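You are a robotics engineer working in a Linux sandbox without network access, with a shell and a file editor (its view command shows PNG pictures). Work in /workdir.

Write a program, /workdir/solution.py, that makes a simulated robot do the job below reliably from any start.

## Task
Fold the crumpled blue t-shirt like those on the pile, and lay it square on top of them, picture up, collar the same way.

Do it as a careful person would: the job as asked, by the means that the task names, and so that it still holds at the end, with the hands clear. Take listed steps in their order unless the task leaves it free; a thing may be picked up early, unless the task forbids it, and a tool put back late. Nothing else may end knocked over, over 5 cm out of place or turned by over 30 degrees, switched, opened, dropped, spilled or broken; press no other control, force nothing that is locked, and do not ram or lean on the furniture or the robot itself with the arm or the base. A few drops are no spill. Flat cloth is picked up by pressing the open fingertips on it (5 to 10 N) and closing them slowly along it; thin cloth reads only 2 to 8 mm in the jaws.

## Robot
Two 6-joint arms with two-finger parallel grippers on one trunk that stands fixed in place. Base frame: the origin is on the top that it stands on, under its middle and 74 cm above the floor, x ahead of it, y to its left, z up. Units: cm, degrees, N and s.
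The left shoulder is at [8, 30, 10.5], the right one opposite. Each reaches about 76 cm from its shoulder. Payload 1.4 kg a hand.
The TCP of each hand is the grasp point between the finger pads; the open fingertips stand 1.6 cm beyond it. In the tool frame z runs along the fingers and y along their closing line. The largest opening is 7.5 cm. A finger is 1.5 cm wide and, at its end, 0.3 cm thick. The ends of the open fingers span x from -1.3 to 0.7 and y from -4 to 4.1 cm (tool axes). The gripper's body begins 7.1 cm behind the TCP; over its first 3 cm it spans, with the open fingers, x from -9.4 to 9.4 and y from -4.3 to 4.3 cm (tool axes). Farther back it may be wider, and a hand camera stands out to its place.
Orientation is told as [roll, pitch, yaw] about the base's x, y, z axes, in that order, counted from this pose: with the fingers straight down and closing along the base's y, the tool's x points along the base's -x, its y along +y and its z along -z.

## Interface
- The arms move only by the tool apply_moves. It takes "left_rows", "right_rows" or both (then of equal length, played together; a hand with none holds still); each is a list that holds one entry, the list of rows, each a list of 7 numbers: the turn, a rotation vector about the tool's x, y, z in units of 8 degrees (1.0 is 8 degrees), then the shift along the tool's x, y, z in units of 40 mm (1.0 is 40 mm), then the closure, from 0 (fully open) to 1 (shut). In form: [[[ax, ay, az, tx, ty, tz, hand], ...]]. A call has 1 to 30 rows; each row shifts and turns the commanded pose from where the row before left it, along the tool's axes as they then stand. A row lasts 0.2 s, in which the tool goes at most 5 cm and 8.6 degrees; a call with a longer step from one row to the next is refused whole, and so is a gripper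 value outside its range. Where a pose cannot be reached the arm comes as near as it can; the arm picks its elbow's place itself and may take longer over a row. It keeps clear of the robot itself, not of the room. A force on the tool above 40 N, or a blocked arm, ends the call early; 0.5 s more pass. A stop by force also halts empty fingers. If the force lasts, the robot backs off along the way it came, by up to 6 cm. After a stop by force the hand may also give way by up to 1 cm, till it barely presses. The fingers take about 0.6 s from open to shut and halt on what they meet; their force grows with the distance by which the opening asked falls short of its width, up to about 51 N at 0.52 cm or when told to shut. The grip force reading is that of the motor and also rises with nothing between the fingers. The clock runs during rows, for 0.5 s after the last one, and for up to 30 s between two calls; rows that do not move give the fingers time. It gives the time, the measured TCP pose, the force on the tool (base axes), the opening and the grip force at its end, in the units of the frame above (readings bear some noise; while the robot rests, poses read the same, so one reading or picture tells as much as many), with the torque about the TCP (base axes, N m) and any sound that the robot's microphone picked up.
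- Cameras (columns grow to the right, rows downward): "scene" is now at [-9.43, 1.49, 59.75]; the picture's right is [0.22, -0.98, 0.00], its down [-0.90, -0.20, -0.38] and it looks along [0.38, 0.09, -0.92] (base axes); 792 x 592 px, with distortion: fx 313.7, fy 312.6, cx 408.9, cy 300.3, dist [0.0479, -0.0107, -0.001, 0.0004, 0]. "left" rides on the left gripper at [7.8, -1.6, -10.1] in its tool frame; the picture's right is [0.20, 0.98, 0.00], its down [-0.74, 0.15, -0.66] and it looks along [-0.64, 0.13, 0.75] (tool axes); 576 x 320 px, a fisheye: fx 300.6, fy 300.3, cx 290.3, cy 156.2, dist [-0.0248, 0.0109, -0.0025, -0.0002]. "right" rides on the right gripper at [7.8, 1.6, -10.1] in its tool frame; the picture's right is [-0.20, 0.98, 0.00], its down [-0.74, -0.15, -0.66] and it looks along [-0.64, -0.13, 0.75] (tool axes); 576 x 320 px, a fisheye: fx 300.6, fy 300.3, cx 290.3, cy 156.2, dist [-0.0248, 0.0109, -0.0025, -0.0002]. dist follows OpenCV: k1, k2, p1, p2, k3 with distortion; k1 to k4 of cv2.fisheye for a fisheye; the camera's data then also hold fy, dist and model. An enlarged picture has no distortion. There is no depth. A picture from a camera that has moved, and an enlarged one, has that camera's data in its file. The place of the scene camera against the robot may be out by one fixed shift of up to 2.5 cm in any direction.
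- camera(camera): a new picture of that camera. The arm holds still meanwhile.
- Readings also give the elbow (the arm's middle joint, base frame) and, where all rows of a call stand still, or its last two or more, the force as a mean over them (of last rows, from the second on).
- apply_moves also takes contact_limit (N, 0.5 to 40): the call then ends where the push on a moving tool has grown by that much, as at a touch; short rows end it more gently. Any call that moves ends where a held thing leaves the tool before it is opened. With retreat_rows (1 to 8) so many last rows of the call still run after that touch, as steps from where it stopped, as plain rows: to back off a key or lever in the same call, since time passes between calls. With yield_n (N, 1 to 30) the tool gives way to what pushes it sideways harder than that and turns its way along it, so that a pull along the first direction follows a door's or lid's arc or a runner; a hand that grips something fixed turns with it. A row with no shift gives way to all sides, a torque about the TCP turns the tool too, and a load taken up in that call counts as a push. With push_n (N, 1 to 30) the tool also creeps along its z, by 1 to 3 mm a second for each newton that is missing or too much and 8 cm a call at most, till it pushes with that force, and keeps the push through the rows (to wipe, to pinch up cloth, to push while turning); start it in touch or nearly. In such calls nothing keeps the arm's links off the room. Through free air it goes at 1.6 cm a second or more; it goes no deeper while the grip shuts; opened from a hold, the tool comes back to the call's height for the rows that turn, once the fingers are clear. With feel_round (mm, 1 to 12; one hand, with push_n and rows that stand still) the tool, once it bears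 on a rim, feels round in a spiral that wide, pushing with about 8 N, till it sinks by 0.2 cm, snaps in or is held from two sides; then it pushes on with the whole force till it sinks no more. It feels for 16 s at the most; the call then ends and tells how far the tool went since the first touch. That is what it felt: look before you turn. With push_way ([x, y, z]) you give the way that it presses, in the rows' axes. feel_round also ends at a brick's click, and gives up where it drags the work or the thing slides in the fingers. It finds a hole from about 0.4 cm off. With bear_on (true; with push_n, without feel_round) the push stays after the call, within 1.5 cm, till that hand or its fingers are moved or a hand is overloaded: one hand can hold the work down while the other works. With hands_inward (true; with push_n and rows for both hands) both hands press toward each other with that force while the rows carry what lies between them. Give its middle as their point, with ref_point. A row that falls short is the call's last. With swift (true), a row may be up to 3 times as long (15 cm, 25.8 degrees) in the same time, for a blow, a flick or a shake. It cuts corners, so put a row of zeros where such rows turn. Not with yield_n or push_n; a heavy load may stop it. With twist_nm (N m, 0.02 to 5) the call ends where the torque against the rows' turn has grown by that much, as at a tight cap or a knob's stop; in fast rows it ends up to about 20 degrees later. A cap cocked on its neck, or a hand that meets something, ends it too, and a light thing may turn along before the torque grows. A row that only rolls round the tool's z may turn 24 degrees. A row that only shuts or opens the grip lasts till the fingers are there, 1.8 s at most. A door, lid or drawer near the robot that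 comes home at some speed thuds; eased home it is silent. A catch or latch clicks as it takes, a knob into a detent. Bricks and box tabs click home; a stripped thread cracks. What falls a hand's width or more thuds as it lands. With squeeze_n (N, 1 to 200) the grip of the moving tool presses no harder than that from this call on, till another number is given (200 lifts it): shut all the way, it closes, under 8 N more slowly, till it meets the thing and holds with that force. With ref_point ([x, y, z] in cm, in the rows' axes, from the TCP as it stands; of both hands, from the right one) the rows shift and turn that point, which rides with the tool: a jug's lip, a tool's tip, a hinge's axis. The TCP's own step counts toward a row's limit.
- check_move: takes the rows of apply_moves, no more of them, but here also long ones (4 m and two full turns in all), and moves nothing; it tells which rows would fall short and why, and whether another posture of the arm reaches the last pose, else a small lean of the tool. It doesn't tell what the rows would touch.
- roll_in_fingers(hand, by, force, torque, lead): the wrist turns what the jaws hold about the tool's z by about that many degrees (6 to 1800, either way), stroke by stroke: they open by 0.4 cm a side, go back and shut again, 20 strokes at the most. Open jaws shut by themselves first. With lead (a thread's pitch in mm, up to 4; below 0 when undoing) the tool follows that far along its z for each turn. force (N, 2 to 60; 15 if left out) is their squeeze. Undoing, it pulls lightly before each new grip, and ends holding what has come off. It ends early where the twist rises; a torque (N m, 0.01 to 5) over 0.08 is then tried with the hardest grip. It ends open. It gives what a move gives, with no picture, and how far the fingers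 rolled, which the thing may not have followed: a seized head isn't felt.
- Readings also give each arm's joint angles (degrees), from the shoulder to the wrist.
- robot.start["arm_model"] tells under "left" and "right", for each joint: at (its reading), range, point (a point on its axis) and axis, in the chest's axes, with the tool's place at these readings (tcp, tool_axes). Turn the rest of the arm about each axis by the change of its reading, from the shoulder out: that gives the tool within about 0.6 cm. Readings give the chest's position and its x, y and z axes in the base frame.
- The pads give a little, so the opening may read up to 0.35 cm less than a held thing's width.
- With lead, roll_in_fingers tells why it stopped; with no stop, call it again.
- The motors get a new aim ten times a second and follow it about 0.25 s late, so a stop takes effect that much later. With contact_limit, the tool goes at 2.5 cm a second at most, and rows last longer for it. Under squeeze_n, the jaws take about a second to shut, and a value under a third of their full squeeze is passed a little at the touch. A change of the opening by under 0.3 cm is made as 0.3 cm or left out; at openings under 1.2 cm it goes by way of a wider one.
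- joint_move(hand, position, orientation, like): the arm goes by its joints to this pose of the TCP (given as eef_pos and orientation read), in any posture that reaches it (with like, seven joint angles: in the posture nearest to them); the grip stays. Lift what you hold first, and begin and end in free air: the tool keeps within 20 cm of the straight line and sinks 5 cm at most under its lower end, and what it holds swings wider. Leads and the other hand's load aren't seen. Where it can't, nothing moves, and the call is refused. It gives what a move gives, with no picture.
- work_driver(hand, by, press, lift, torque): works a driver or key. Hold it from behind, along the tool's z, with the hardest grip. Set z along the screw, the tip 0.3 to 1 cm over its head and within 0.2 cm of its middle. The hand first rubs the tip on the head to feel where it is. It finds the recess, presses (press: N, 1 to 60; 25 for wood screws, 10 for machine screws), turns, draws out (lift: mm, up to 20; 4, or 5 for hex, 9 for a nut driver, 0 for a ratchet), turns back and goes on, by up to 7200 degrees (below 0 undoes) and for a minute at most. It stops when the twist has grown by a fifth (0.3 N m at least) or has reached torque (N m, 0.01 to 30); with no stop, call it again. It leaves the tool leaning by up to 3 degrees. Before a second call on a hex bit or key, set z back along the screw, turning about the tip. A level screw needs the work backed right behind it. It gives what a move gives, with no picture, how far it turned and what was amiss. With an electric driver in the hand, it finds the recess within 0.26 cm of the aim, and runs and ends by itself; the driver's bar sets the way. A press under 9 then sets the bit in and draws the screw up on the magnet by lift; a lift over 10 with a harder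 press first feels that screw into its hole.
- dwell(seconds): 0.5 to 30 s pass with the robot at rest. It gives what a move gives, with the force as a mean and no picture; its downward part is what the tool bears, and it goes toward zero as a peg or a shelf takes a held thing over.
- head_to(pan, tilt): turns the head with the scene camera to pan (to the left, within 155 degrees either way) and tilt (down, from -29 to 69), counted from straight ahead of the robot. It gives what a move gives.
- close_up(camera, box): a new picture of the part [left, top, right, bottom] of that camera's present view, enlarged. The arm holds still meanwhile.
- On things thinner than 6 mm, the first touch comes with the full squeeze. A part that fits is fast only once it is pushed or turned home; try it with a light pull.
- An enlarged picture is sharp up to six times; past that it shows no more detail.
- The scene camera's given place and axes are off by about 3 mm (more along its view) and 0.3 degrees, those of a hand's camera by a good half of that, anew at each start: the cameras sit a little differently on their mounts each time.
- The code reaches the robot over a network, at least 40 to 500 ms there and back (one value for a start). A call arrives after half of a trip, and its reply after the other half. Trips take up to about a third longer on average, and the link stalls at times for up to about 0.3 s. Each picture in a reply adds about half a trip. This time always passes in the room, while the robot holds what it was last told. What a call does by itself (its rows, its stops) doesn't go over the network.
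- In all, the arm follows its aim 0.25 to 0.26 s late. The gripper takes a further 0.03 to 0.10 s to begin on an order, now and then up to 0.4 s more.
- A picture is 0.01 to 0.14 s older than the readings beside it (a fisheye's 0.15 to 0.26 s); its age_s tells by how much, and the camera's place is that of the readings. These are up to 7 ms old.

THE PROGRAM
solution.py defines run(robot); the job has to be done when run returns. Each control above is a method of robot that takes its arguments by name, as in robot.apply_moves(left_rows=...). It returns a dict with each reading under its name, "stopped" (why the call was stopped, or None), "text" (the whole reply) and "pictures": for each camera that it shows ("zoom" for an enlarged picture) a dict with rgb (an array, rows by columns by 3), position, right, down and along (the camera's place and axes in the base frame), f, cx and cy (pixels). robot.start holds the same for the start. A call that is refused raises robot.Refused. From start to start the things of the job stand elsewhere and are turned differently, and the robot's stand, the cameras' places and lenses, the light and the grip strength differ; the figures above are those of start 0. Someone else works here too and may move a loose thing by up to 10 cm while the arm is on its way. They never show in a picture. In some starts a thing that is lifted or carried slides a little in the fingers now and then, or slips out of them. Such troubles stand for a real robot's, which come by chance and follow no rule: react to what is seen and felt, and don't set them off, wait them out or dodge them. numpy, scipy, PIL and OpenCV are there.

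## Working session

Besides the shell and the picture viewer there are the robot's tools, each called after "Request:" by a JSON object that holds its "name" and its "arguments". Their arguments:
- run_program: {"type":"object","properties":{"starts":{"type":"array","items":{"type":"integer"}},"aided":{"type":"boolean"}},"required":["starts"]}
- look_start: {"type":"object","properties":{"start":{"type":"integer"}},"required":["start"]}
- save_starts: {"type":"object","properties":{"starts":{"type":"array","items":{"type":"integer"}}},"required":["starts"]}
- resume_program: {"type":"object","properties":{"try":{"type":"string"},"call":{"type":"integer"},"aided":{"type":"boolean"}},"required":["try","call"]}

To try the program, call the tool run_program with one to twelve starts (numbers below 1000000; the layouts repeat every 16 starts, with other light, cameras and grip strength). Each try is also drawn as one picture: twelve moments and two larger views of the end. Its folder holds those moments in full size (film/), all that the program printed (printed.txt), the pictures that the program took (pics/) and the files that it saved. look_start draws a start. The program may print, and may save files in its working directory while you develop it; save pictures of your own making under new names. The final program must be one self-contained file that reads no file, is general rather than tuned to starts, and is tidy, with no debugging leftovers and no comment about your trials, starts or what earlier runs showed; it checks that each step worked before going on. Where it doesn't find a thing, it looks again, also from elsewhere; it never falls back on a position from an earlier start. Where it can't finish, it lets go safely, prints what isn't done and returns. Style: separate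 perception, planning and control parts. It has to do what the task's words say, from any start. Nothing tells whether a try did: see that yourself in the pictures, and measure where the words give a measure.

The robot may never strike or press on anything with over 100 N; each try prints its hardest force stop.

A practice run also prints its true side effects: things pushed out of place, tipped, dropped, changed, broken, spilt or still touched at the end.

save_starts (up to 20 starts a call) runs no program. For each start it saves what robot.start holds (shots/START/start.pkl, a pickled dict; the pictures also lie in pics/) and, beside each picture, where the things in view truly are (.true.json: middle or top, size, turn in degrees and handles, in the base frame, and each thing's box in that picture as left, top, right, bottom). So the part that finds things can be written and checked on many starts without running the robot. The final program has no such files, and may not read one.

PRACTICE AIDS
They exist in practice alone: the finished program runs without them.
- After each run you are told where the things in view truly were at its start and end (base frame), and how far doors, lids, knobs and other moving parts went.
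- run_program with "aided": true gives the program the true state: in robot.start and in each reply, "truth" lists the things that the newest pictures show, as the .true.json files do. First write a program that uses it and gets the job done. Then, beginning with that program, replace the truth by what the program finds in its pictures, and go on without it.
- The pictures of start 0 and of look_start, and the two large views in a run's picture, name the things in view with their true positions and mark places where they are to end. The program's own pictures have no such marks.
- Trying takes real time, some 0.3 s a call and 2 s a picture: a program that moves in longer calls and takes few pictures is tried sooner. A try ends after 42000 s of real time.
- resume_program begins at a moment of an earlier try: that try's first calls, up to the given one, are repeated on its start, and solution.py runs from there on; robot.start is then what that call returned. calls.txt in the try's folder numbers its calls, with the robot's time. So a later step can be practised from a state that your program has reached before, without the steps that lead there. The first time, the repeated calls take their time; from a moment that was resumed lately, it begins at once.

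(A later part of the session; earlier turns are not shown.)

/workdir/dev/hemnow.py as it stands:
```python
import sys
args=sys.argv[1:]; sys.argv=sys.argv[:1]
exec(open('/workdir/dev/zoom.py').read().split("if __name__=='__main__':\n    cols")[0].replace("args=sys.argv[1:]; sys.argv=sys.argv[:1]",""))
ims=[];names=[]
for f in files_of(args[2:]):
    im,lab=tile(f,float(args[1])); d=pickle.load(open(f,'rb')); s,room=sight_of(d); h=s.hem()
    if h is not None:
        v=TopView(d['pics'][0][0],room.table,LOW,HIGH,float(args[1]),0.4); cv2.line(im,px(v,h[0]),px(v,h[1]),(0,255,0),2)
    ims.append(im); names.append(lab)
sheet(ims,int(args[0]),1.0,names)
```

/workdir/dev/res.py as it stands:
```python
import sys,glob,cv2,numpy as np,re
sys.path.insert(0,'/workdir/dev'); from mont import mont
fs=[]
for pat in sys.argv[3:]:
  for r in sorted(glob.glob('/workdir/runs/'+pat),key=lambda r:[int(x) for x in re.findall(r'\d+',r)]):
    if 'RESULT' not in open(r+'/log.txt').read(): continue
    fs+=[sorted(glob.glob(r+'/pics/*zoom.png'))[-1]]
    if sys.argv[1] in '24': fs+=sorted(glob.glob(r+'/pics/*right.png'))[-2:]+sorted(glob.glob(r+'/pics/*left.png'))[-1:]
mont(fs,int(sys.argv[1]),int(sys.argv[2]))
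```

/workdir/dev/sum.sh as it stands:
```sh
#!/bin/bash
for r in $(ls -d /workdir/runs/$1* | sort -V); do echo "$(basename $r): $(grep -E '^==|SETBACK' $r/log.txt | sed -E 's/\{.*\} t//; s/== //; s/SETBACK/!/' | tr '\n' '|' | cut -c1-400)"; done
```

```bash
cd /workdir && A=runs/030_start4/pics; B=runs/034_start4/pics; timeout 500 python3 dev/mock.py 4 $A/010_zoom.png $A/023_zoom.png $A/042_zoom.png $A/060_zoom.png $B/089_zoom.png $B/106_zoom.png $B/135_zoom.png 2>&1 | grep -E "==|SETB|Error|Trace|audit|strip|trail|line " | head -40
```

```text
== 1 loose {'right': (array([ 18.1, -10.5]), array([109.,   0.,   0.]))} t 2.4
== 2 tail {'left': (array([12.8, 16.2]), array([-16.,   0.,   0.]))} t 20.0
   trail 42.05969914808655 36.87499731327768
== 3 hem {'right': (array([24.8, -5.7]), array([27.8,  0. ,  0. ])), 'left': (array([23.5, 19.7]), array([-22.2,   0. ,   0. ]))} t 40.4
== 4 tuck {'right': (array([ 26. , -18.1]), array([74.3,  0. ,  0. ])), 'left': (array([29.8, 19.5]), array([-112.7,    0. ,    0. ]))} t 65.6
== 5 tuck {'right': (array([ 32.5, -15.5]), array([101.3,   0. ,   0. ])), 'left': (array([34.9, 21.7]), array([-93.7,   0. ,   0. ]))} t 89.0
   strip [-10.2   7.6 -26.6  16.7   1.7]
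== 6 strip {'right': (array([19. ,  2.9]), array([-2.8, 42. ,  0. ])), 'left': (array([32.4,  2.2]), array([ -2.8, -10. ,   0. ]))} t 108.6
== 7 done {} t 133.4
```

Request:
{"name": "run_program", "arguments": {"starts": [0,1,2,3,4,5,7,8,9,11,12,15], "aided": true}}

```text
start 0: the program ran to its end; ended at 183 s after 105 calls; force stops 0; side effects: none; picture: runs/035_start0/film.png
truly, at the start (base frame, cm): blue t-shirt middle [20.4, -3.6, 2.4], its own corners (two of the hem, then the upper outer ends) [[18.2, -5.6, 0.1], [20.7, -5.6, 0.1], [23.6, 0.8, 0.1], [22.9, -11.4, 0.7]], the middle of its top edge [17.5, 1.7, 1.0], 23% lying open; folded blue t-shirt middle [42.7, 21.7, 3.1], turned 46.0 degrees; folded blue t-shirt middle [43.3, 22.2, 1.0], turned 44.0 degrees
truly, at the end (base frame, cm): blue t-shirt middle [44.4, 19.8, 6.2], its own corners (two of the hem, then the upper outer ends) [[36.4, 23.2, 4.4], [43.7, 22.8, 4.7], [39.4, 26.2, 5.3], [42.1, 23.1, 4.6]], the middle of its top edge [34.9, 28.2, 4.3], 27% lying open; folded blue t-shirt middle [43.8, 21.8, 3.1], turned 46.0 degrees; folded blue t-shirt middle [43.6, 22.2, 1.0], turned 43.0 degrees

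start 1: the program ran to its end; ended at 336 s after 201 calls; force stops 0; side effects: none; picture: runs/035_start1/film.png
truly, at the start (base frame, cm): blue t-shirt middle [26.2, -1.0, 2.4], its own corners (two of the hem, then the upper outer ends) [[25.0, -3.8, 0.1], [27.2, -2.8, 0.1], [27.3, 4.3, 0.1], [31.7, -7.2, 0.7]], the middle of its top edge [21.3, 2.6, 1.0], 24% lying open; folded blue t-shirt middle [46.2, 25.2, 3.1], turned 46.0 degrees; folded blue t-shirt middle [46.9, 25.7, 1.0], turned 44.0 degrees
truly, at the end (base frame, cm): blue t-shirt middle [15.7, 7.1, 2.0], its own corners (two of the hem, then the upper outer ends) [[13.6, -14.3, 0.7], [20.3, 5.4, 0.8], [13.4, 19.1, 0.1], [20.8, 1.6, 0.8]], the middle of its top edge [17.6, 7.8, 3.0], 22% lying open; folded blue t-shirt middle [46.2, 25.2, 3.1], turned 46.0 degrees; folded blue t-shirt middle [46.9, 25.7, 1.0], turned 44.0 degrees

start 2: the program ran to its end; ended at 238 s after 144 calls; force stops 1, the hardest at 51 N; side effects: shirt pile was pushed out of place; picture: runs/035_start2/film.png
truly, at the start (base frame, cm): blue t-shirt middle [15.9, -4.8, 2.4], its own corners (two of the hem, then the upper outer ends) [[14.4, -7.5, 0.1], [16.8, -6.7, 0.1], [17.5, 0.4, 0.1], [20.7, -11.5, 0.7]], the middle of its top edge [11.5, -0.7, 1.0], 23% lying open; folded blue t-shirt middle [42.7, 21.7, 3.1], turned 46.0 degrees; folded blue t-shirt middle [43.3, 22.2, 1.0], turned 44.0 degrees
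truly, at the end (base frame, cm): blue t-shirt middle [46.6, 19.0, 5.5], its own corners (two of the hem, then the upper outer ends) [[41.9, 22.0, 5.2], [52.3, 29.9, 3.4], [44.5, 24.7, 4.6], [42.9, 24.6, 5.4]], the middle of its top edge [40.9, 29.7, 3.6], 33% lying open; folded blue t-shirt middle [45.8, 18.7, 3.1], turned 27.0 degrees; folded blue t-shirt middle [48.9, 23.7, 1.0], turned 36.0 degrees

start 3: the program ran to its end; ended at 355 s after 182 calls; force stops 0; side effects: shirt is still touched; picture: runs/035_start3/film.png
truly, at the start (base frame, cm): blue t-shirt middle [18.0, 1.6, 2.4], its own corners (two of the hem, then the upper outer ends) [[17.0, -1.2, 0.1], [19.2, 0.0, 0.1], [18.7, 7.0, 0.1], [24.0, -4.0, 0.7]], the middle of its top edge [12.9, 4.9, 1.0], 23% lying open; folded blue t-shirt middle [46.2, 25.2, 3.1], turned 46.0 degrees; folded blue t-shirt middle [46.9, 25.7, 1.0], turned 44.0 degrees
truly, at the end (base frame, cm): blue t-shirt middle [12.3, 7.2, 1.9], its own corners (two of the hem, then the upper outer ends) [[17.9, -9.5, 1.9], [18.0, -5.7, 0.2], [12.3, 25.4, 0.1], [17.9, 4.5, 0.2]], the middle of its top edge [9.7, 23.2, 1.1], 27% lying open; folded blue t-shirt middle [46.2, 25.2, 3.1], turned 46.0 degrees; folded blue t-shirt middle [46.9, 25.7, 1.0], turned 44.0 degrees

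start 4: the program ran to its end; ended at 353 s after 203 calls; force stops 0; side effects: shirt is still touched; picture: runs/035_start4/film.png
truly, at the start (base frame, cm): blue t-shirt middle [17.6, -1.0, 2.4], its own corners (two of the hem, then the upper outer ends) [[16.1, -3.6, 0.1], [18.5, -2.9, 0.1], [19.4, 4.2, 0.1], [22.3, -7.8, 0.7]], the middle of its top edge [13.3, 3.2, 1.0], 24% lying open; folded blue t-shirt middle [46.2, 25.2, 3.1], turned 46.0 degrees; folded blue t-shirt middle [46.9, 25.7, 1.0], turned 44.0 degrees
truly, at the end (base frame, cm): blue t-shirt middle [15.1, 8.4, 1.6], its own corners (two of the hem, then the upper outer ends) [[17.5, -10.8, 0.2], [19.5, -4.8, 0.2], [21.6, 18.8, 0.4], [6.1, 8.2, 0.1]], the middle of its top edge [7.4, 18.8, 0.9], 33% lying open; folded blue t-shirt middle [46.2, 25.2, 3.1], turned 46.0 degrees; folded blue t-shirt middle [46.9, 25.7, 1.0], turned 44.0 degrees

start 5: the program ran to its end; ended at 374 s after 222 calls; force stops 0; side effects: none; picture: runs/035_start5/film.png
truly, at the start (base frame, cm): blue t-shirt middle [27.2, 3.4, 2.4], its own corners (two of the hem, then the upper outer ends) [[26.1, 0.6, 0.1], [28.3, 1.7, 0.1], [28.2, 8.8, 0.1], [32.9, -2.6, 0.7]], the middle of its top edge [22.3, 6.9, 1.0], 24% lying open; folded blue t-shirt middle [46.2, 25.2, 3.1], turned 46.0 degrees; folded blue t-shirt middle [46.9, 25.7, 1.0], turned 44.0 degrees
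truly, at the end (base frame, cm): blue t-shirt middle [17.2, 0.5, 1.8], its own corners (two of the hem, then the upper outer ends) [[14.4, 23.1, 1.7], [24.9, 14.3, 0.2], [15.7, -15.9, 0.4], [17.6, 0.4, 0.5]], the middle of its top edge [13.8, -11.5, 2.4], 30% lying open; folded blue t-shirt middle [47.6, 24.5, 3.1], turned 36.0 degrees; folded blue t-shirt middle [48.7, 26.8, 1.0], turned 38.0 degrees

start 7: the program ran to its end; ended at 352 s after 201 calls; force stops 0; side effects: none; picture: runs/035_start7/film.png
truly, at the start (base frame, cm): blue t-shirt middle [22.9, -8.0, 2.4], its own corners (two of the hem, then the upper outer ends) [[21.1, -10.5, 0.1], [23.5, -10.0, 0.1], [25.2, -3.1, 0.1], [26.8, -15.3, 0.7]], the middle of its top edge [19.0, -3.4, 1.0], 23% lying open; folded blue t-shirt middle [46.2, 25.2, 3.1], turned 46.0 degrees; folded blue t-shirt middle [46.9, 25.7, 1.0], turned 44.0 degrees
truly, at the end (base frame, cm): blue t-shirt middle [15.9, 5.8, 1.9], its own corners (two of the hem, then the upper outer ends) [[20.6, -7.5, 0.2], [8.4, -12.6, 0.3], [20.7, 7.8, 0.1], [16.5, 17.6, 0.1]], the middle of its top edge [18.1, 17.8, 1.5], 32% lying open; folded blue t-shirt middle [46.2, 25.2, 3.1], turned 46.0 degrees; folded blue t-shirt middle [46.9, 25.7, 1.0], turned 44.0 degrees

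start 8: the program ran to its end; ended at 244 s after 121 calls; force stops 0; side effects: none; picture: runs/035_start8/film.png
truly, at the start (base frame, cm): blue t-shirt middle [32.6, 6.7, 2.4], its own corners (two of the hem, then the upper outer ends) [[31.2, 4.1, 0.1], [33.6, 4.9, 0.1], [34.2, 11.9, 0.1], [37.5, 0.1, 0.7]], the middle of its top edge [28.2, 10.8, 1.0], 23% lying open; folded blue t-shirt middle [53.3, 32.3, 3.1], turned 46.0 degrees; folded blue t-shirt middle [54.0, 32.8, 1.0], turned 44.0 degrees
truly, at the end (base frame, cm): blue t-shirt middle [54.5, 31.5, 5.3], its own corners (two of the hem, then the upper outer ends) [[46.7, 34.4, 4.8], [58.3, 44.4, 1.7], [48.7, 34.0, 6.2], [53.4, 37.9, 4.6]], the middle of its top edge [45.5, 39.6, 4.3], 31% lying open; folded blue t-shirt middle [53.3, 32.3, 3.1], turned 46.0 degrees; folded blue t-shirt middle [54.0, 32.8, 1.0], turned 44.0 degrees

start 9: the program ran to its end; ended at 202 s after 122 calls; force stops 0; side effects: none; picture: runs/035_start9/film.png
truly, at the start (base frame, cm): blue t-shirt middle [33.7, 6.9, 2.4], its own corners (two of the hem, then the upper outer ends) [[32.5, 4.2, 0.1], [34.8, 5.2, 0.1], [34.9, 12.3, 0.1], [39.2, 0.7, 0.7]], the middle of its top edge [28.9, 10.6, 1.0], 23% lying open; folded blue t-shirt middle [53.3, 32.3, 3.1], turned 46.0 degrees; folded blue t-shirt middle [54.0, 32.8, 1.0], turned 44.0 degrees
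truly, at the end (base frame, cm): blue t-shirt middle [54.8, 31.9, 5.4], its own corners (two of the hem, then the upper outer ends) [[45.0, 33.2, 5.3], [57.7, 43.0, 1.1], [50.7, 37.9, 5.1], [50.4, 36.8, 6.0]], the middle of its top edge [47.3, 40.8, 4.3], 32% lying open; folded blue t-shirt middle [53.3, 32.3, 3.1], turned 46.0 degrees; folded blue t-shirt middle [54.0, 32.8, 1.0], turned 44.0 degrees

start 11: the program ran to its end; ended at 260 s after 123 calls; force stops 0; side effects: none; picture: runs/035_start11/film.png
truly, at the start (base frame, cm): blue t-shirt middle [21.3, 5.4, 2.4], its own corners (two of the hem, then the upper outer ends) [[19.6, 2.9, 0.1], [22.0, 3.5, 0.1], [23.3, 10.5, 0.1], [25.6, -1.6, 0.7]], the middle of its top edge [17.1, 9.8, 1.0], 23% lying open; folded blue t-shirt middle [46.2, 25.2, 3.1], turned 46.0 degrees; folded blue t-shirt middle [46.9, 25.7, 1.0], turned 44.0 degrees
truly, at the end (base frame, cm): blue t-shirt middle [46.4, 24.3, 6.1], its own corners (two of the hem, then the upper outer ends) [[36.6, 24.4, 5.4], [44.3, 29.9, 5.2], [43.7, 32.6, 4.3], [41.7, 28.1, 4.7]], the middle of its top edge [35.9, 32.5, 4.9], 30% lying open; folded blue t-shirt middle [46.2, 25.2, 3.1], turned 46.0 degrees; folded blue t-shirt middle [46.9, 25.7, 1.0], turned 44.0 degrees

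start 12: the program ran to its end; ended at 348 s after 191 calls; force stops 0; side effects: none; picture: runs/035_start12/film.png
truly, at the start (base frame, cm): blue t-shirt middle [30.0, 8.8, 2.4], its own corners (two of the hem, then the upper outer ends) [[27.6, 7.0, 0.1], [30.0, 6.7, 0.1], [33.6, 12.9, 0.1], [31.7, 0.8, 0.7]], the middle of its top edge [27.6, 14.4, 1.0], 23% lying open; folded blue t-shirt middle [53.3, 32.3, 3.1], turned 46.0 degrees; folded blue t-shirt middle [54.0, 32.8, 1.0], turned 44.0 degrees
truly, at the end (base frame, cm): blue t-shirt middle [33.5, -11.1, -4.6], its own corners (two of the hem, then the upper outer ends) [[38.8, -16.1, -16.8], [37.6, -7.7, -24.9], [48.0, 2.7, 1.4], [18.3, -20.0, 0.3]], the middle of its top edge [23.7, 0.7, 1.2], 40% lying open; folded blue t-shirt middle [53.3, 32.3, 3.1], turned 46.0 degrees; folded blue t-shirt middle [54.0, 32.8, 1.0], turned 44.0 degrees

start 15: the program ran to its end; ended at 337 s after 190 calls; force stops 1, the hardest at 59 N; side effects: none; picture: runs/035_start15/film.png
truly, at the start (base frame, cm): blue t-shirt middle [25.3, 0.3, 2.4], its own corners (two of the hem, then the upper outer ends) [[24.9, -2.7, 0.1], [26.8, -1.0, 0.1], [24.8, 5.8, 0.1], [32.3, -4.0, 0.7]], the middle of its top edge [19.6, 2.5, 1.0], 23% lying open; folded blue t-shirt middle [46.2, 25.2, 3.1], turned 46.0 degrees; folded blue t-shirt middle [46.9, 25.7, 1.0], turned 44.0 degrees
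truly, at the end (base frame, cm): blue t-shirt middle [33.1, 2.8, 0.8], its own corners (two of the hem, then the upper outer ends) [[18.9, -15.0, 0.7], [38.6, -12.2, -8.6], [48.5, 14.3, 4.8], [12.1, 13.8, 1.0]], the middle of its top edge [36.6, 21.0, 0.2], 74% lying open; folded blue t-shirt middle [48.7, 23.2, 3.1], turned 35.0 degrees; folded blue t-shirt middle [48.6, 26.0, 1.0], turned 43.0 degrees
```

```bash
cd /workdir; for r in $(ls -d runs/035* | sort -V); do echo "$(basename $r): $(grep -E '^==|SETBACK' $r/log.txt | sed -E 's/\{.*\} t//; s/== //; s/SETBACK/!/; s/\.[0-9]$//' | tr -s ' ' | cut -c1-90 | tr '\n' '|')"; grep -E "^   strip" $r/log.txt | tr '\n' ' '; grep -oE "RESULT corners.*top [0-9.]+" $r/log.txt | sed -E 's/([0-9]\.[0-9])[0-9]+/\1/g'; done
```

```text
035_start0: 1 loose 4|2 tail 27|3 hem 53|4 tuck 84|5 tuck 111|6 strip 134|7 done 163|
   strip [ -8.3   7.5 -26.6  16.6   1.2] RESULT corners [[9.0, 8.6], [-9.8, 9.5], [-6.7, -11.2], [7.7, -10.8]] top 9.3
035_start1: 1 loose 4|2 tail 24|3 hem 53|4 loose 82|5 tail 102|6 tail 127|7 apex 150|8 apex 187|9 loose 214|10 tail 232|11 apex 254|12 apex 297|13 end 336|
035_start2: 1 loose 4|2 tail 25|3 hem 53|4 tuck 80|5 tuck 109|! the fingers caught no cloth|6 tuck 135|! stopped in row 10 (left hand): the force on the tool passed its limit at 51 N (the readi|7 tuck 163|8 strip 188|9 done 221|
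   strip [ -9.3   9.3 -27.   16.5   0.7] RESULT corners [[-12.0, 9.5], [-9.2, -10.3], [8.0, -11.4], [11.2, 7.0]] top 7.9
035_start3: 1 loose 5|2 tail 29|3 apex 61|4 apex 97|5 loose 135|! the fingers caught too many layers|6 loose 156|7 tail 175|8 apex 204|9 apex 237|10 loose 270|11 tail 292|12 apex 324|13 end 353|
035_start4: 1 loose 3|2 tail 24|! stopped in row 8 (left hand): the held thing left the tool; the commanded pose is now th|3 loose 43|4 tail 60|5 apex 85|6 hem 119|7 loose 148|8 tail 165|9 apex 196|10 apex 224|11 loose 265|! the fingers caught too many layers|12 loose 281|13 tail 298|14 tail 324|15 end 352|
035_start5: 1 loose 3|2 tail 24|3 apex 46|4 hem 76|5 tuck 105|6 tuck 129|7 strip 149|! a pose was out of reach|8 loose 169|9 tail 188|10 tail 210|11 apex 238|12 apex 276|13 loose 305|14 tail 325|15 tail 346|16 end 373|
   strip [ -8.2   8.3 -27.2  16.6   1.1] 035_start7: 1 loose 4|2 tail 26|3 apex 52|4 hem 80|5 tuck 110|6 loose 136|7 tail 157|8 apex 183|9 apex 211|10 loose 238|11 tail 258|12 tail 282|! the left hand holds nothing|13 loose 303|14 tail 320|15 end 351|
035_start8: 1 loose 5|2 tail 29|3 apex 55|4 hem 92|5 tuck 124|6 tuck 157|7 strip 181|8 done 221|
   strip [ -7.7   8.5 -27.2  16.4   1.6] RESULT corners [[9.1, 9.2], [-9.1, 10.3], [-8.9, -11.1], [8.2, -10.6]] top 7.7
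035_start9: 1 loose 4|2 tail 25|3 apex 48|4 hem 76|5 tuck 106|6 tuck 132|7 strip 152|8 done 183|
   strip [ -8.8   8.6 -27.3  16.3   1.5] RESULT corners [[-6.1, 11.5], [-10.4, -10.2], [6.1, -12.1], [13.5, 5.3]] top 8.0
035_start11: 1 loose 5|2 tail 33|3 apex 63|4 hem 104|5 tuck 139|6 tuck 170|7 strip 200|8 done 235|
   strip [ -8.6   7.7 -26.2  17.    1. ] RESULT corners [[8.9, 8.4], [-10.1, 8.9], [-7.0, -10.1], [7.7, -10.1]] top 9.6
035_start12: 1 loose 4|! the fingers caught too many layers|2 loose 24|3 tail 43|4 hem 70|5 loose 101|6 tail 121|7 apex 142|! stopped in row 2 (right hand): the held thing left the tool; the commanded pose is now t|8 loose 167|9 tail 187|10 tail 209|11 hem 232|12 loose 262|13 tail 282|14 hem 311|15 end 347|
035_start15: 1 loose 4|2 tail 26|3 apex 50|4 apex 78|5 hem 109|6 tuck 139|7 tuck 165|! stopped in row 10 (left hand): the force on the tool passed its limit at 59 N (the readi|8 tuck 186|9 strip 208|! a pose was out of reach|10 loose 230|11 tail 255|12 tail 278|13 hem 307|14 end 336|
   strip [ -8.1   8.6 -27.   16.4   1.1] 
```

```bash
cd /workdir && python3 dev/hemnow.py 7 3.2 '035_start1' '035_start3' '035_start4'
```

```text
(no output)
```

View /workdir/pics/t.png

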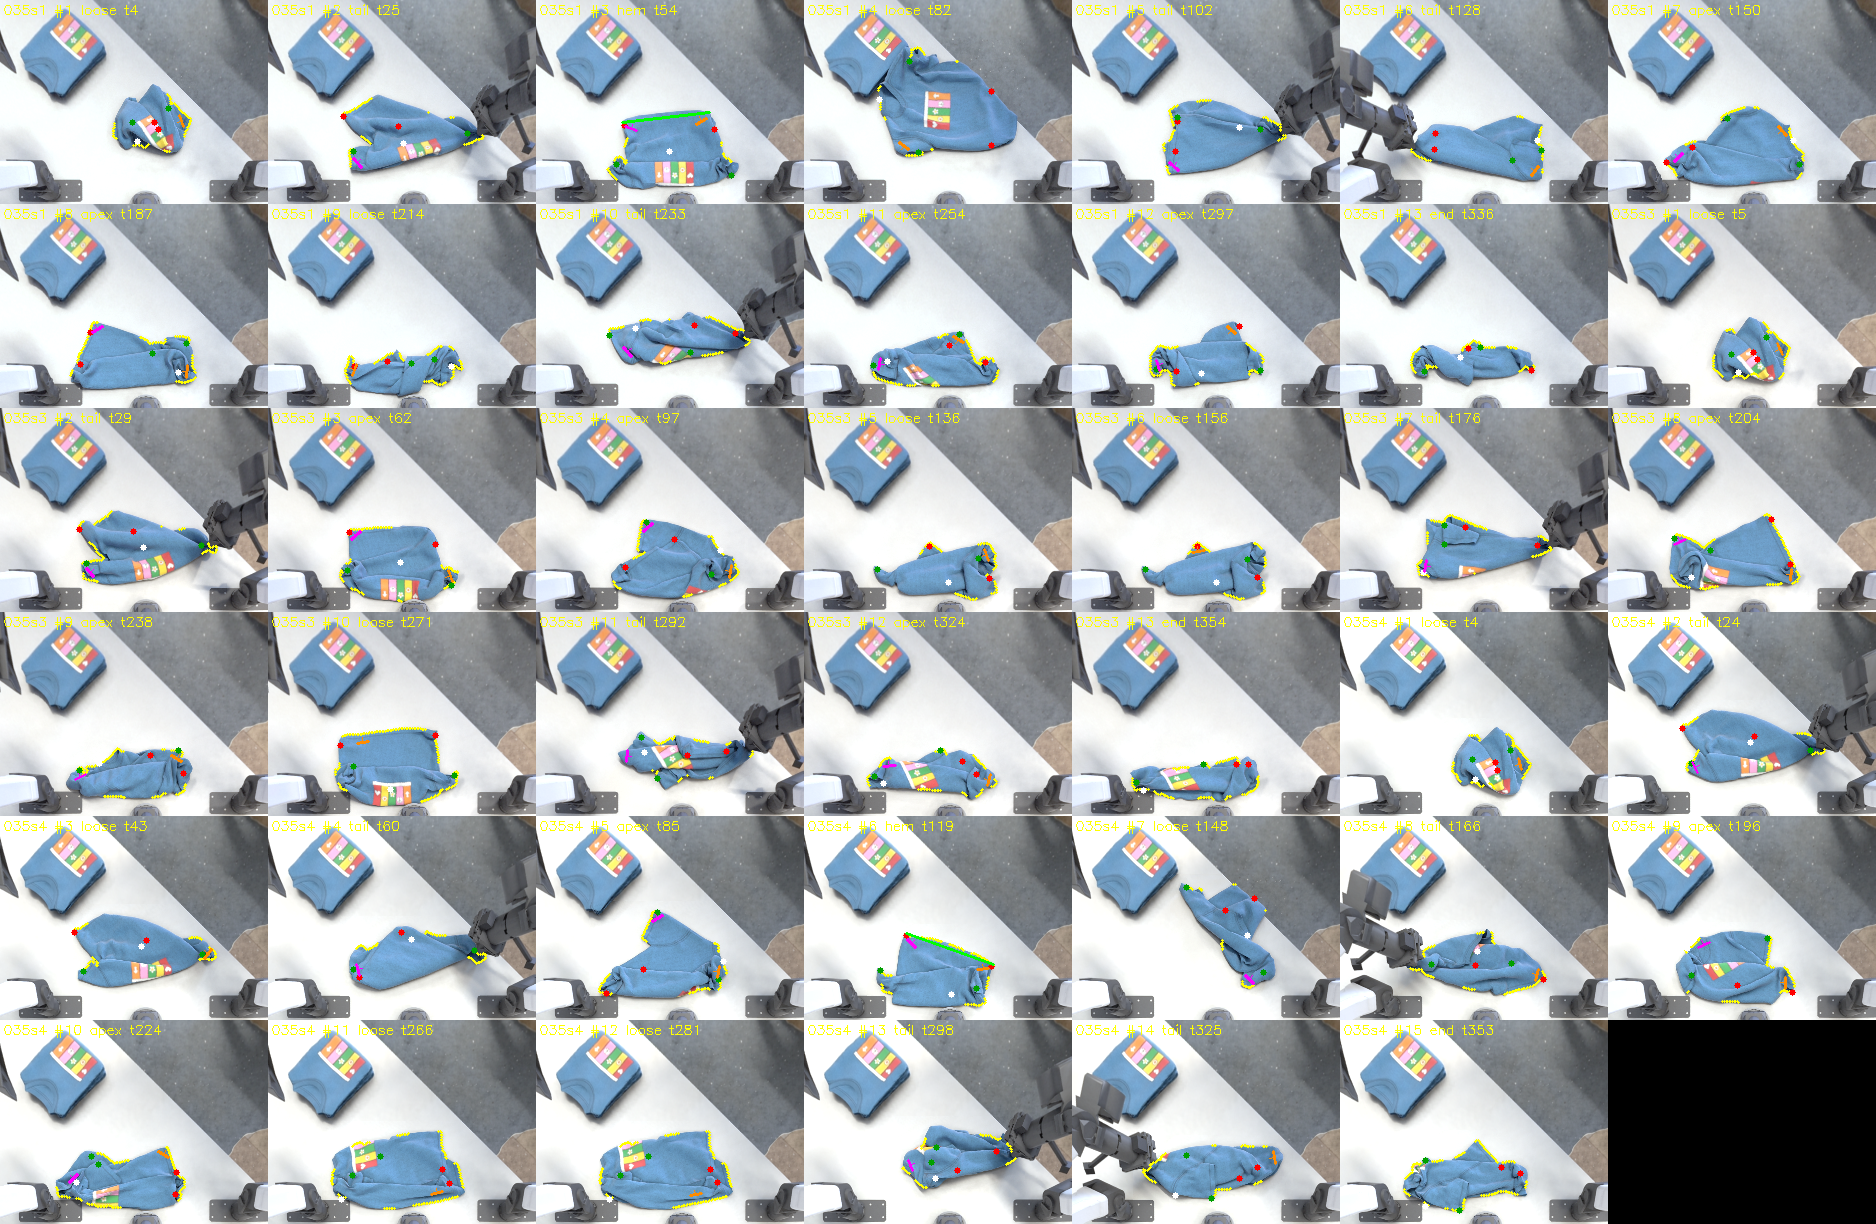

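```bash
cd /workdir && python3 dev/hemnow.py 7 3.2 '035_start5:3,4,5,6,7,8,9' '035_start7:3,4,5,6,7,8,9' '035_start12' '035_start15:2,3,4,5,6,7,8,9,10,11,12,13,14'
```

```text
(no output)
```

View /workdir/pics/t.png

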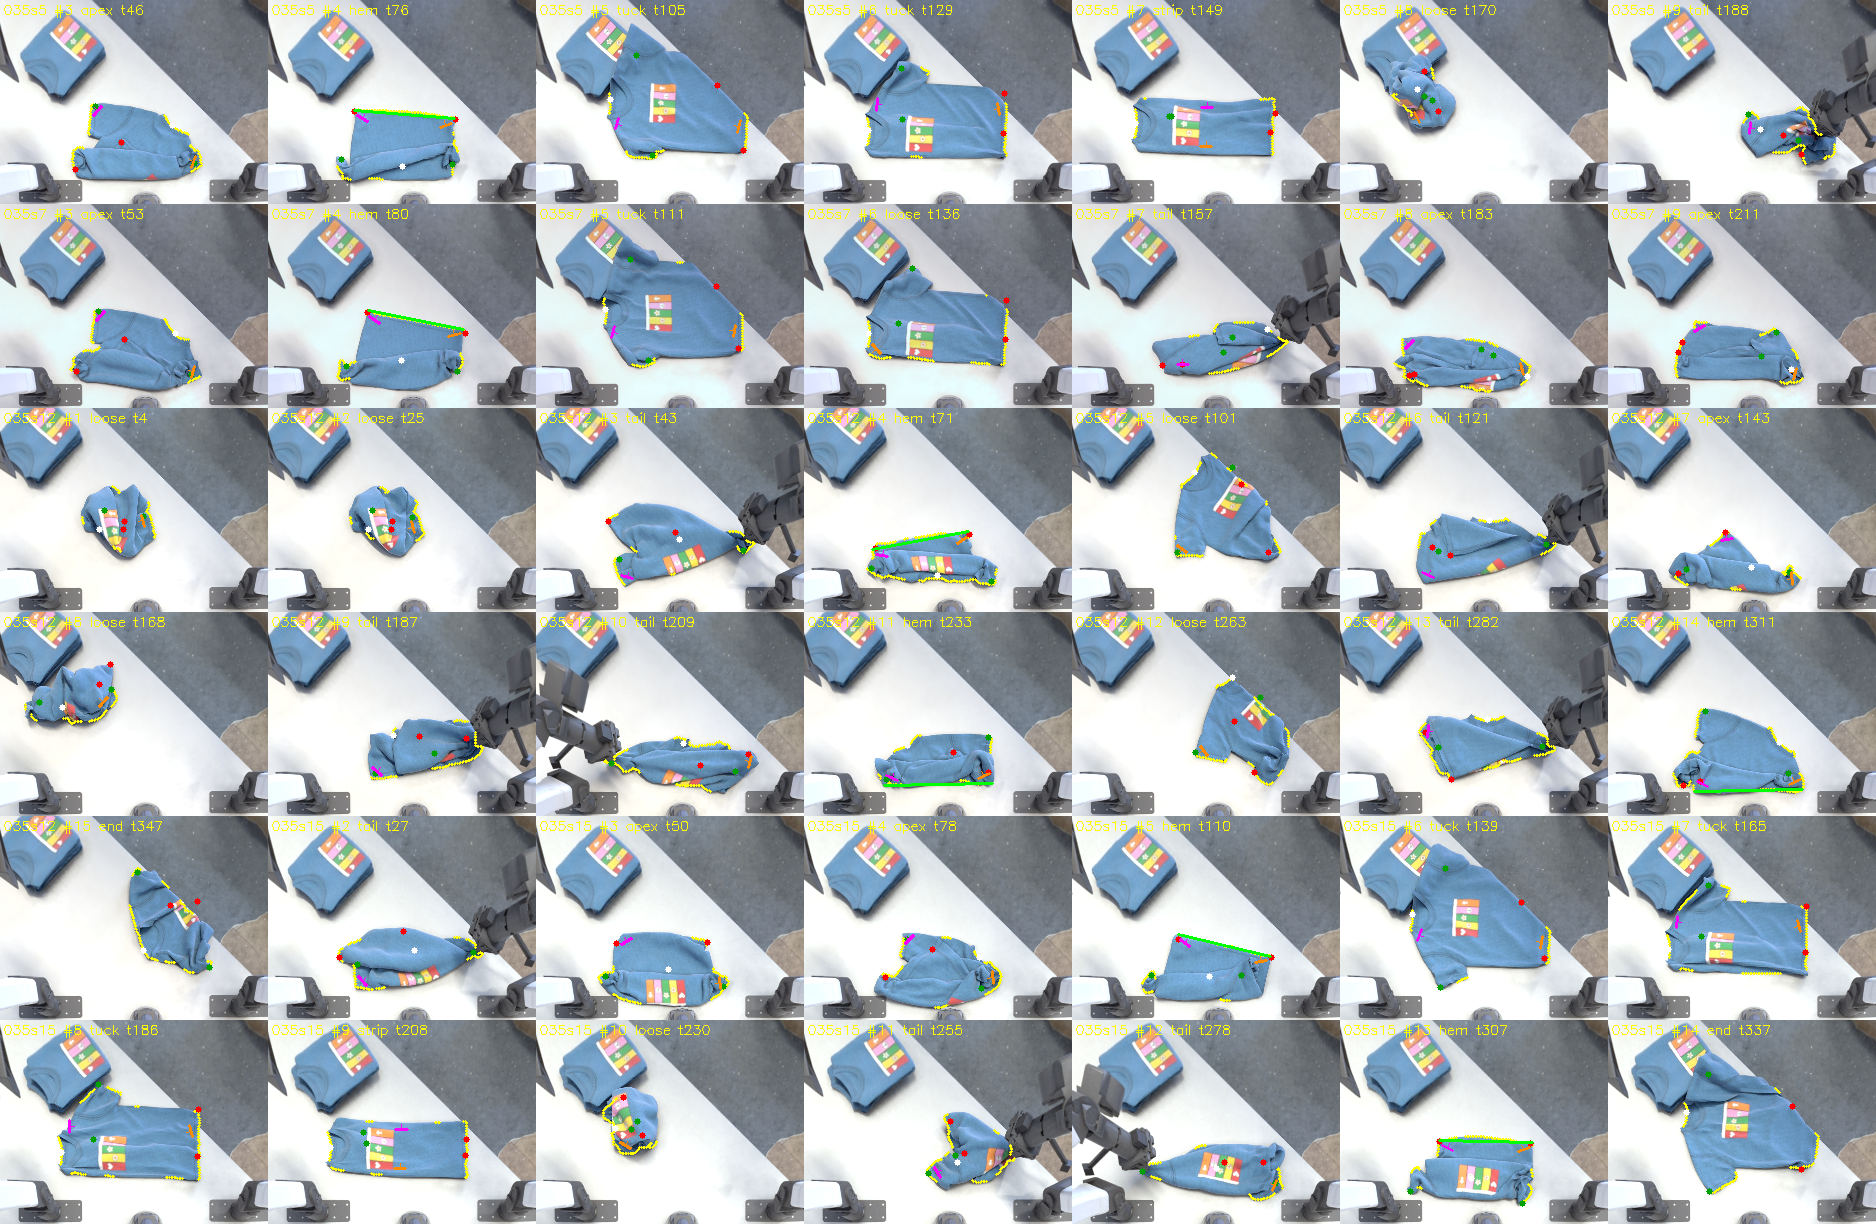

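```bash
cd /workdir && python3 dev/res.py 4 440 '035*'; cp pics/t.png pics/r.png; grep -B12 -A3 "SETBACK a pose" runs/035_start5/log.txt | grep -v "H\[" | cut -c1-330; grep -B12 -A1 "SETBACK a pose" runs/035_start15/log.txt | grep -v "H\[" | cut -c1-330
```

```text
[press_and_close>move] t=153.1 w=2391 | l [32.   3.3  3. ] e[ 0.  -0.   0.6] a[ -1 -10   0] F0.6 w6.83 | r [20.   3.8  3. ] e[0.2 0.2 0.6] a[-3 41  0] F0.3 w6.85 
[pinch>press_and_close] t=155.8 w=2474 | l [31.7  3.5  0.5] e[-0.2  0.2  1.4] a[ -1 -10   0] F6.2 w0.62 | r [20.7  5.2  1.4] e[1.  1.7 2.3] a[-3 41  0] F5.8 w0.57 
[stack>move] t=159.4 w=2589 | l [31.9  3.5 20.9] e[-0.   0.2 -1.1] a[  4 -10 -37] F-1.9 w0.6 | r [19.8  3.6 21.3] e[-0.  -0.  -0.7] a[ 1 46  5] F-1.3 w0.5 
[stack>move] t=162.5 w=2665 | l [38.1 19.2 23.2] e[-0.2 -0.2 -0.8] a[ 32  -1 -31] F-1.8 w0.6 | r [26.8 15.7 24.2] e[-0.1 -0.4  0.3] a[22 54 -4] F-3.3 w0.5 
   TEXT ['right hand out of reach, approached as far as the arm can: row 7 (row 7: the arm would meet the other arm; short by 0.3 cm and 0.0 degrees)'] [0.6, 9.5, 0.0, 72.5, 82.8, 63.3, 34.4] [78.1, 32.5, 0.0, 44.3, 67.4, 135.3, 40.4]
[stack>move] t=163.3 w=2685 | l [38.9 21.7 23.6] e[-0.5 -0.4 -0.7] a[ 35   2 -29] F-2.6 w0.6 | r [27.2 16.3 24.4] e[-0.9 -1.8  0.1] a[25 55 -4] F-4.2 w0.5 
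   TEXT ['right hand out of reach, approached as far as the arm can: row 1 (row 1: the arm would meet the other arm; short by 1.8 cm and 2.0 degrees)'] [-2.5, 9.5, 0.0, 70.6, 83.5, 65.8, 35.1] [77.6, 34.3, 0.0, 41.2, 67.4, 134.6, 39.3]
SETBACK a pose was out of reach
[let_go>release] t=164.7 w=2715 | l [39.1 21.9 24. ] e[0.3 0.2 0.2] a[ 34   0 -29] F-1.9 w3.5 | r [27.2 16.1 24.7] e[-0.1 -0.2  0. ] a[21 55 -3] F-4.1 w3.5 
[park>move] t=168.3 w=2735 | l [25.8 29.  20.9] e[ 0.3 -0.1  0.4] a[ 0 20  0] F2.0 w4.0 | r [ 26.2 -29.3  21.1] e[ 0.7 -0.2  0.6] a[ 0 20  0] F-0.6 w4.0 
[press_and_close>move] t=213.4 w=3776 | l [31.6  3.9  3.1] e[0.2 0.  0.7] a[ -2 -10   0] F2.2 w6.83 | r [19.2  4.2  2.9] e[ 0.  -0.1  0.5] a[-3 42  0] F1.5 w6.83 
   TEXT ['stops so far: 1, the hardest at 59 N'] [38.4, 37.0, 0.0, 75.5, 74.4, 83.7, 35.9] [82.9, 19.1, 0.0, 104.8, 52.2, 131.7, 84.8]
[pinch>press_and_close] t=216.2 w=3841 | l [31.4  3.7  0.5] e[ 0.1 -0.1  1.4] a[ -2 -10   0] F6.2 w0.6 | r [19.8  4.5  0.6] e[0.7 0.2 1.5] a[-3 42  0] F4.4 w0.4 
   TEXT ['stops so far: 1, the hardest at 59 N'] [38.5, 38.5, 0.0, 79.3, 69.4, 83.1, 36.1] [82.8, 21.5, 0.0, 107.7, 46.0, 133.6, 84.8]
[stack>move] t=220.0 w=3959 | l [31.4  3.9 20.9] e[ 0.   0.1 -1.1] a[  8  -4 -27] F-1.3 w0.6 | r [19.1  4.6 21.2] e[ 0.   0.3 -0.8] a[ 7 48  0] F-0.3 w0.4 
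   TEXT ['stops so far: 1, the hardest at 59 N'] [30.7, 17.3, 0.0, 66.4, 84.0, 68.1, 39.7] [85.2, 13.8, 0.0, 71.6, 83.3, 136.2, 73.5]
[stack>move] t=223.3 w=4039 | l [37.5 17.6 23.3] e[-0.1 -0.2 -0.5] a[ 28   1 -28] F-1.2 w0.6 | r [25.  13.  23.6] e[-1.  -1.9 -0.1] a[21 52 -4] F-2.7 w0.4 
   TEXT ['right hand out of reach, approached as far as the arm can: row 6 (row 6: the arm would meet the other arm; short by 1.8 cm and 3.0 degrees)', 'stops so far: 1, the hardest at 59 N'] [5.5, 9.6, 0.0, 70.4, 84.0, 67.9, 36.7] [79.1, 30.5, 0.0, 45.8, 75.4, 134.7, 46.5]
SETBACK a pose was out of reach
[let_go>release] t=224.8 w=4073 | l [37.7 17.8 23.5] e[ 0.2  0.1 -0. ] a[ 28   0 -27] F-1.3 w3.49 | r [25.1 13.3 24. ] e[0.  0.3 0.2] a[18 51 -5] F-2.8 w3.49 
```

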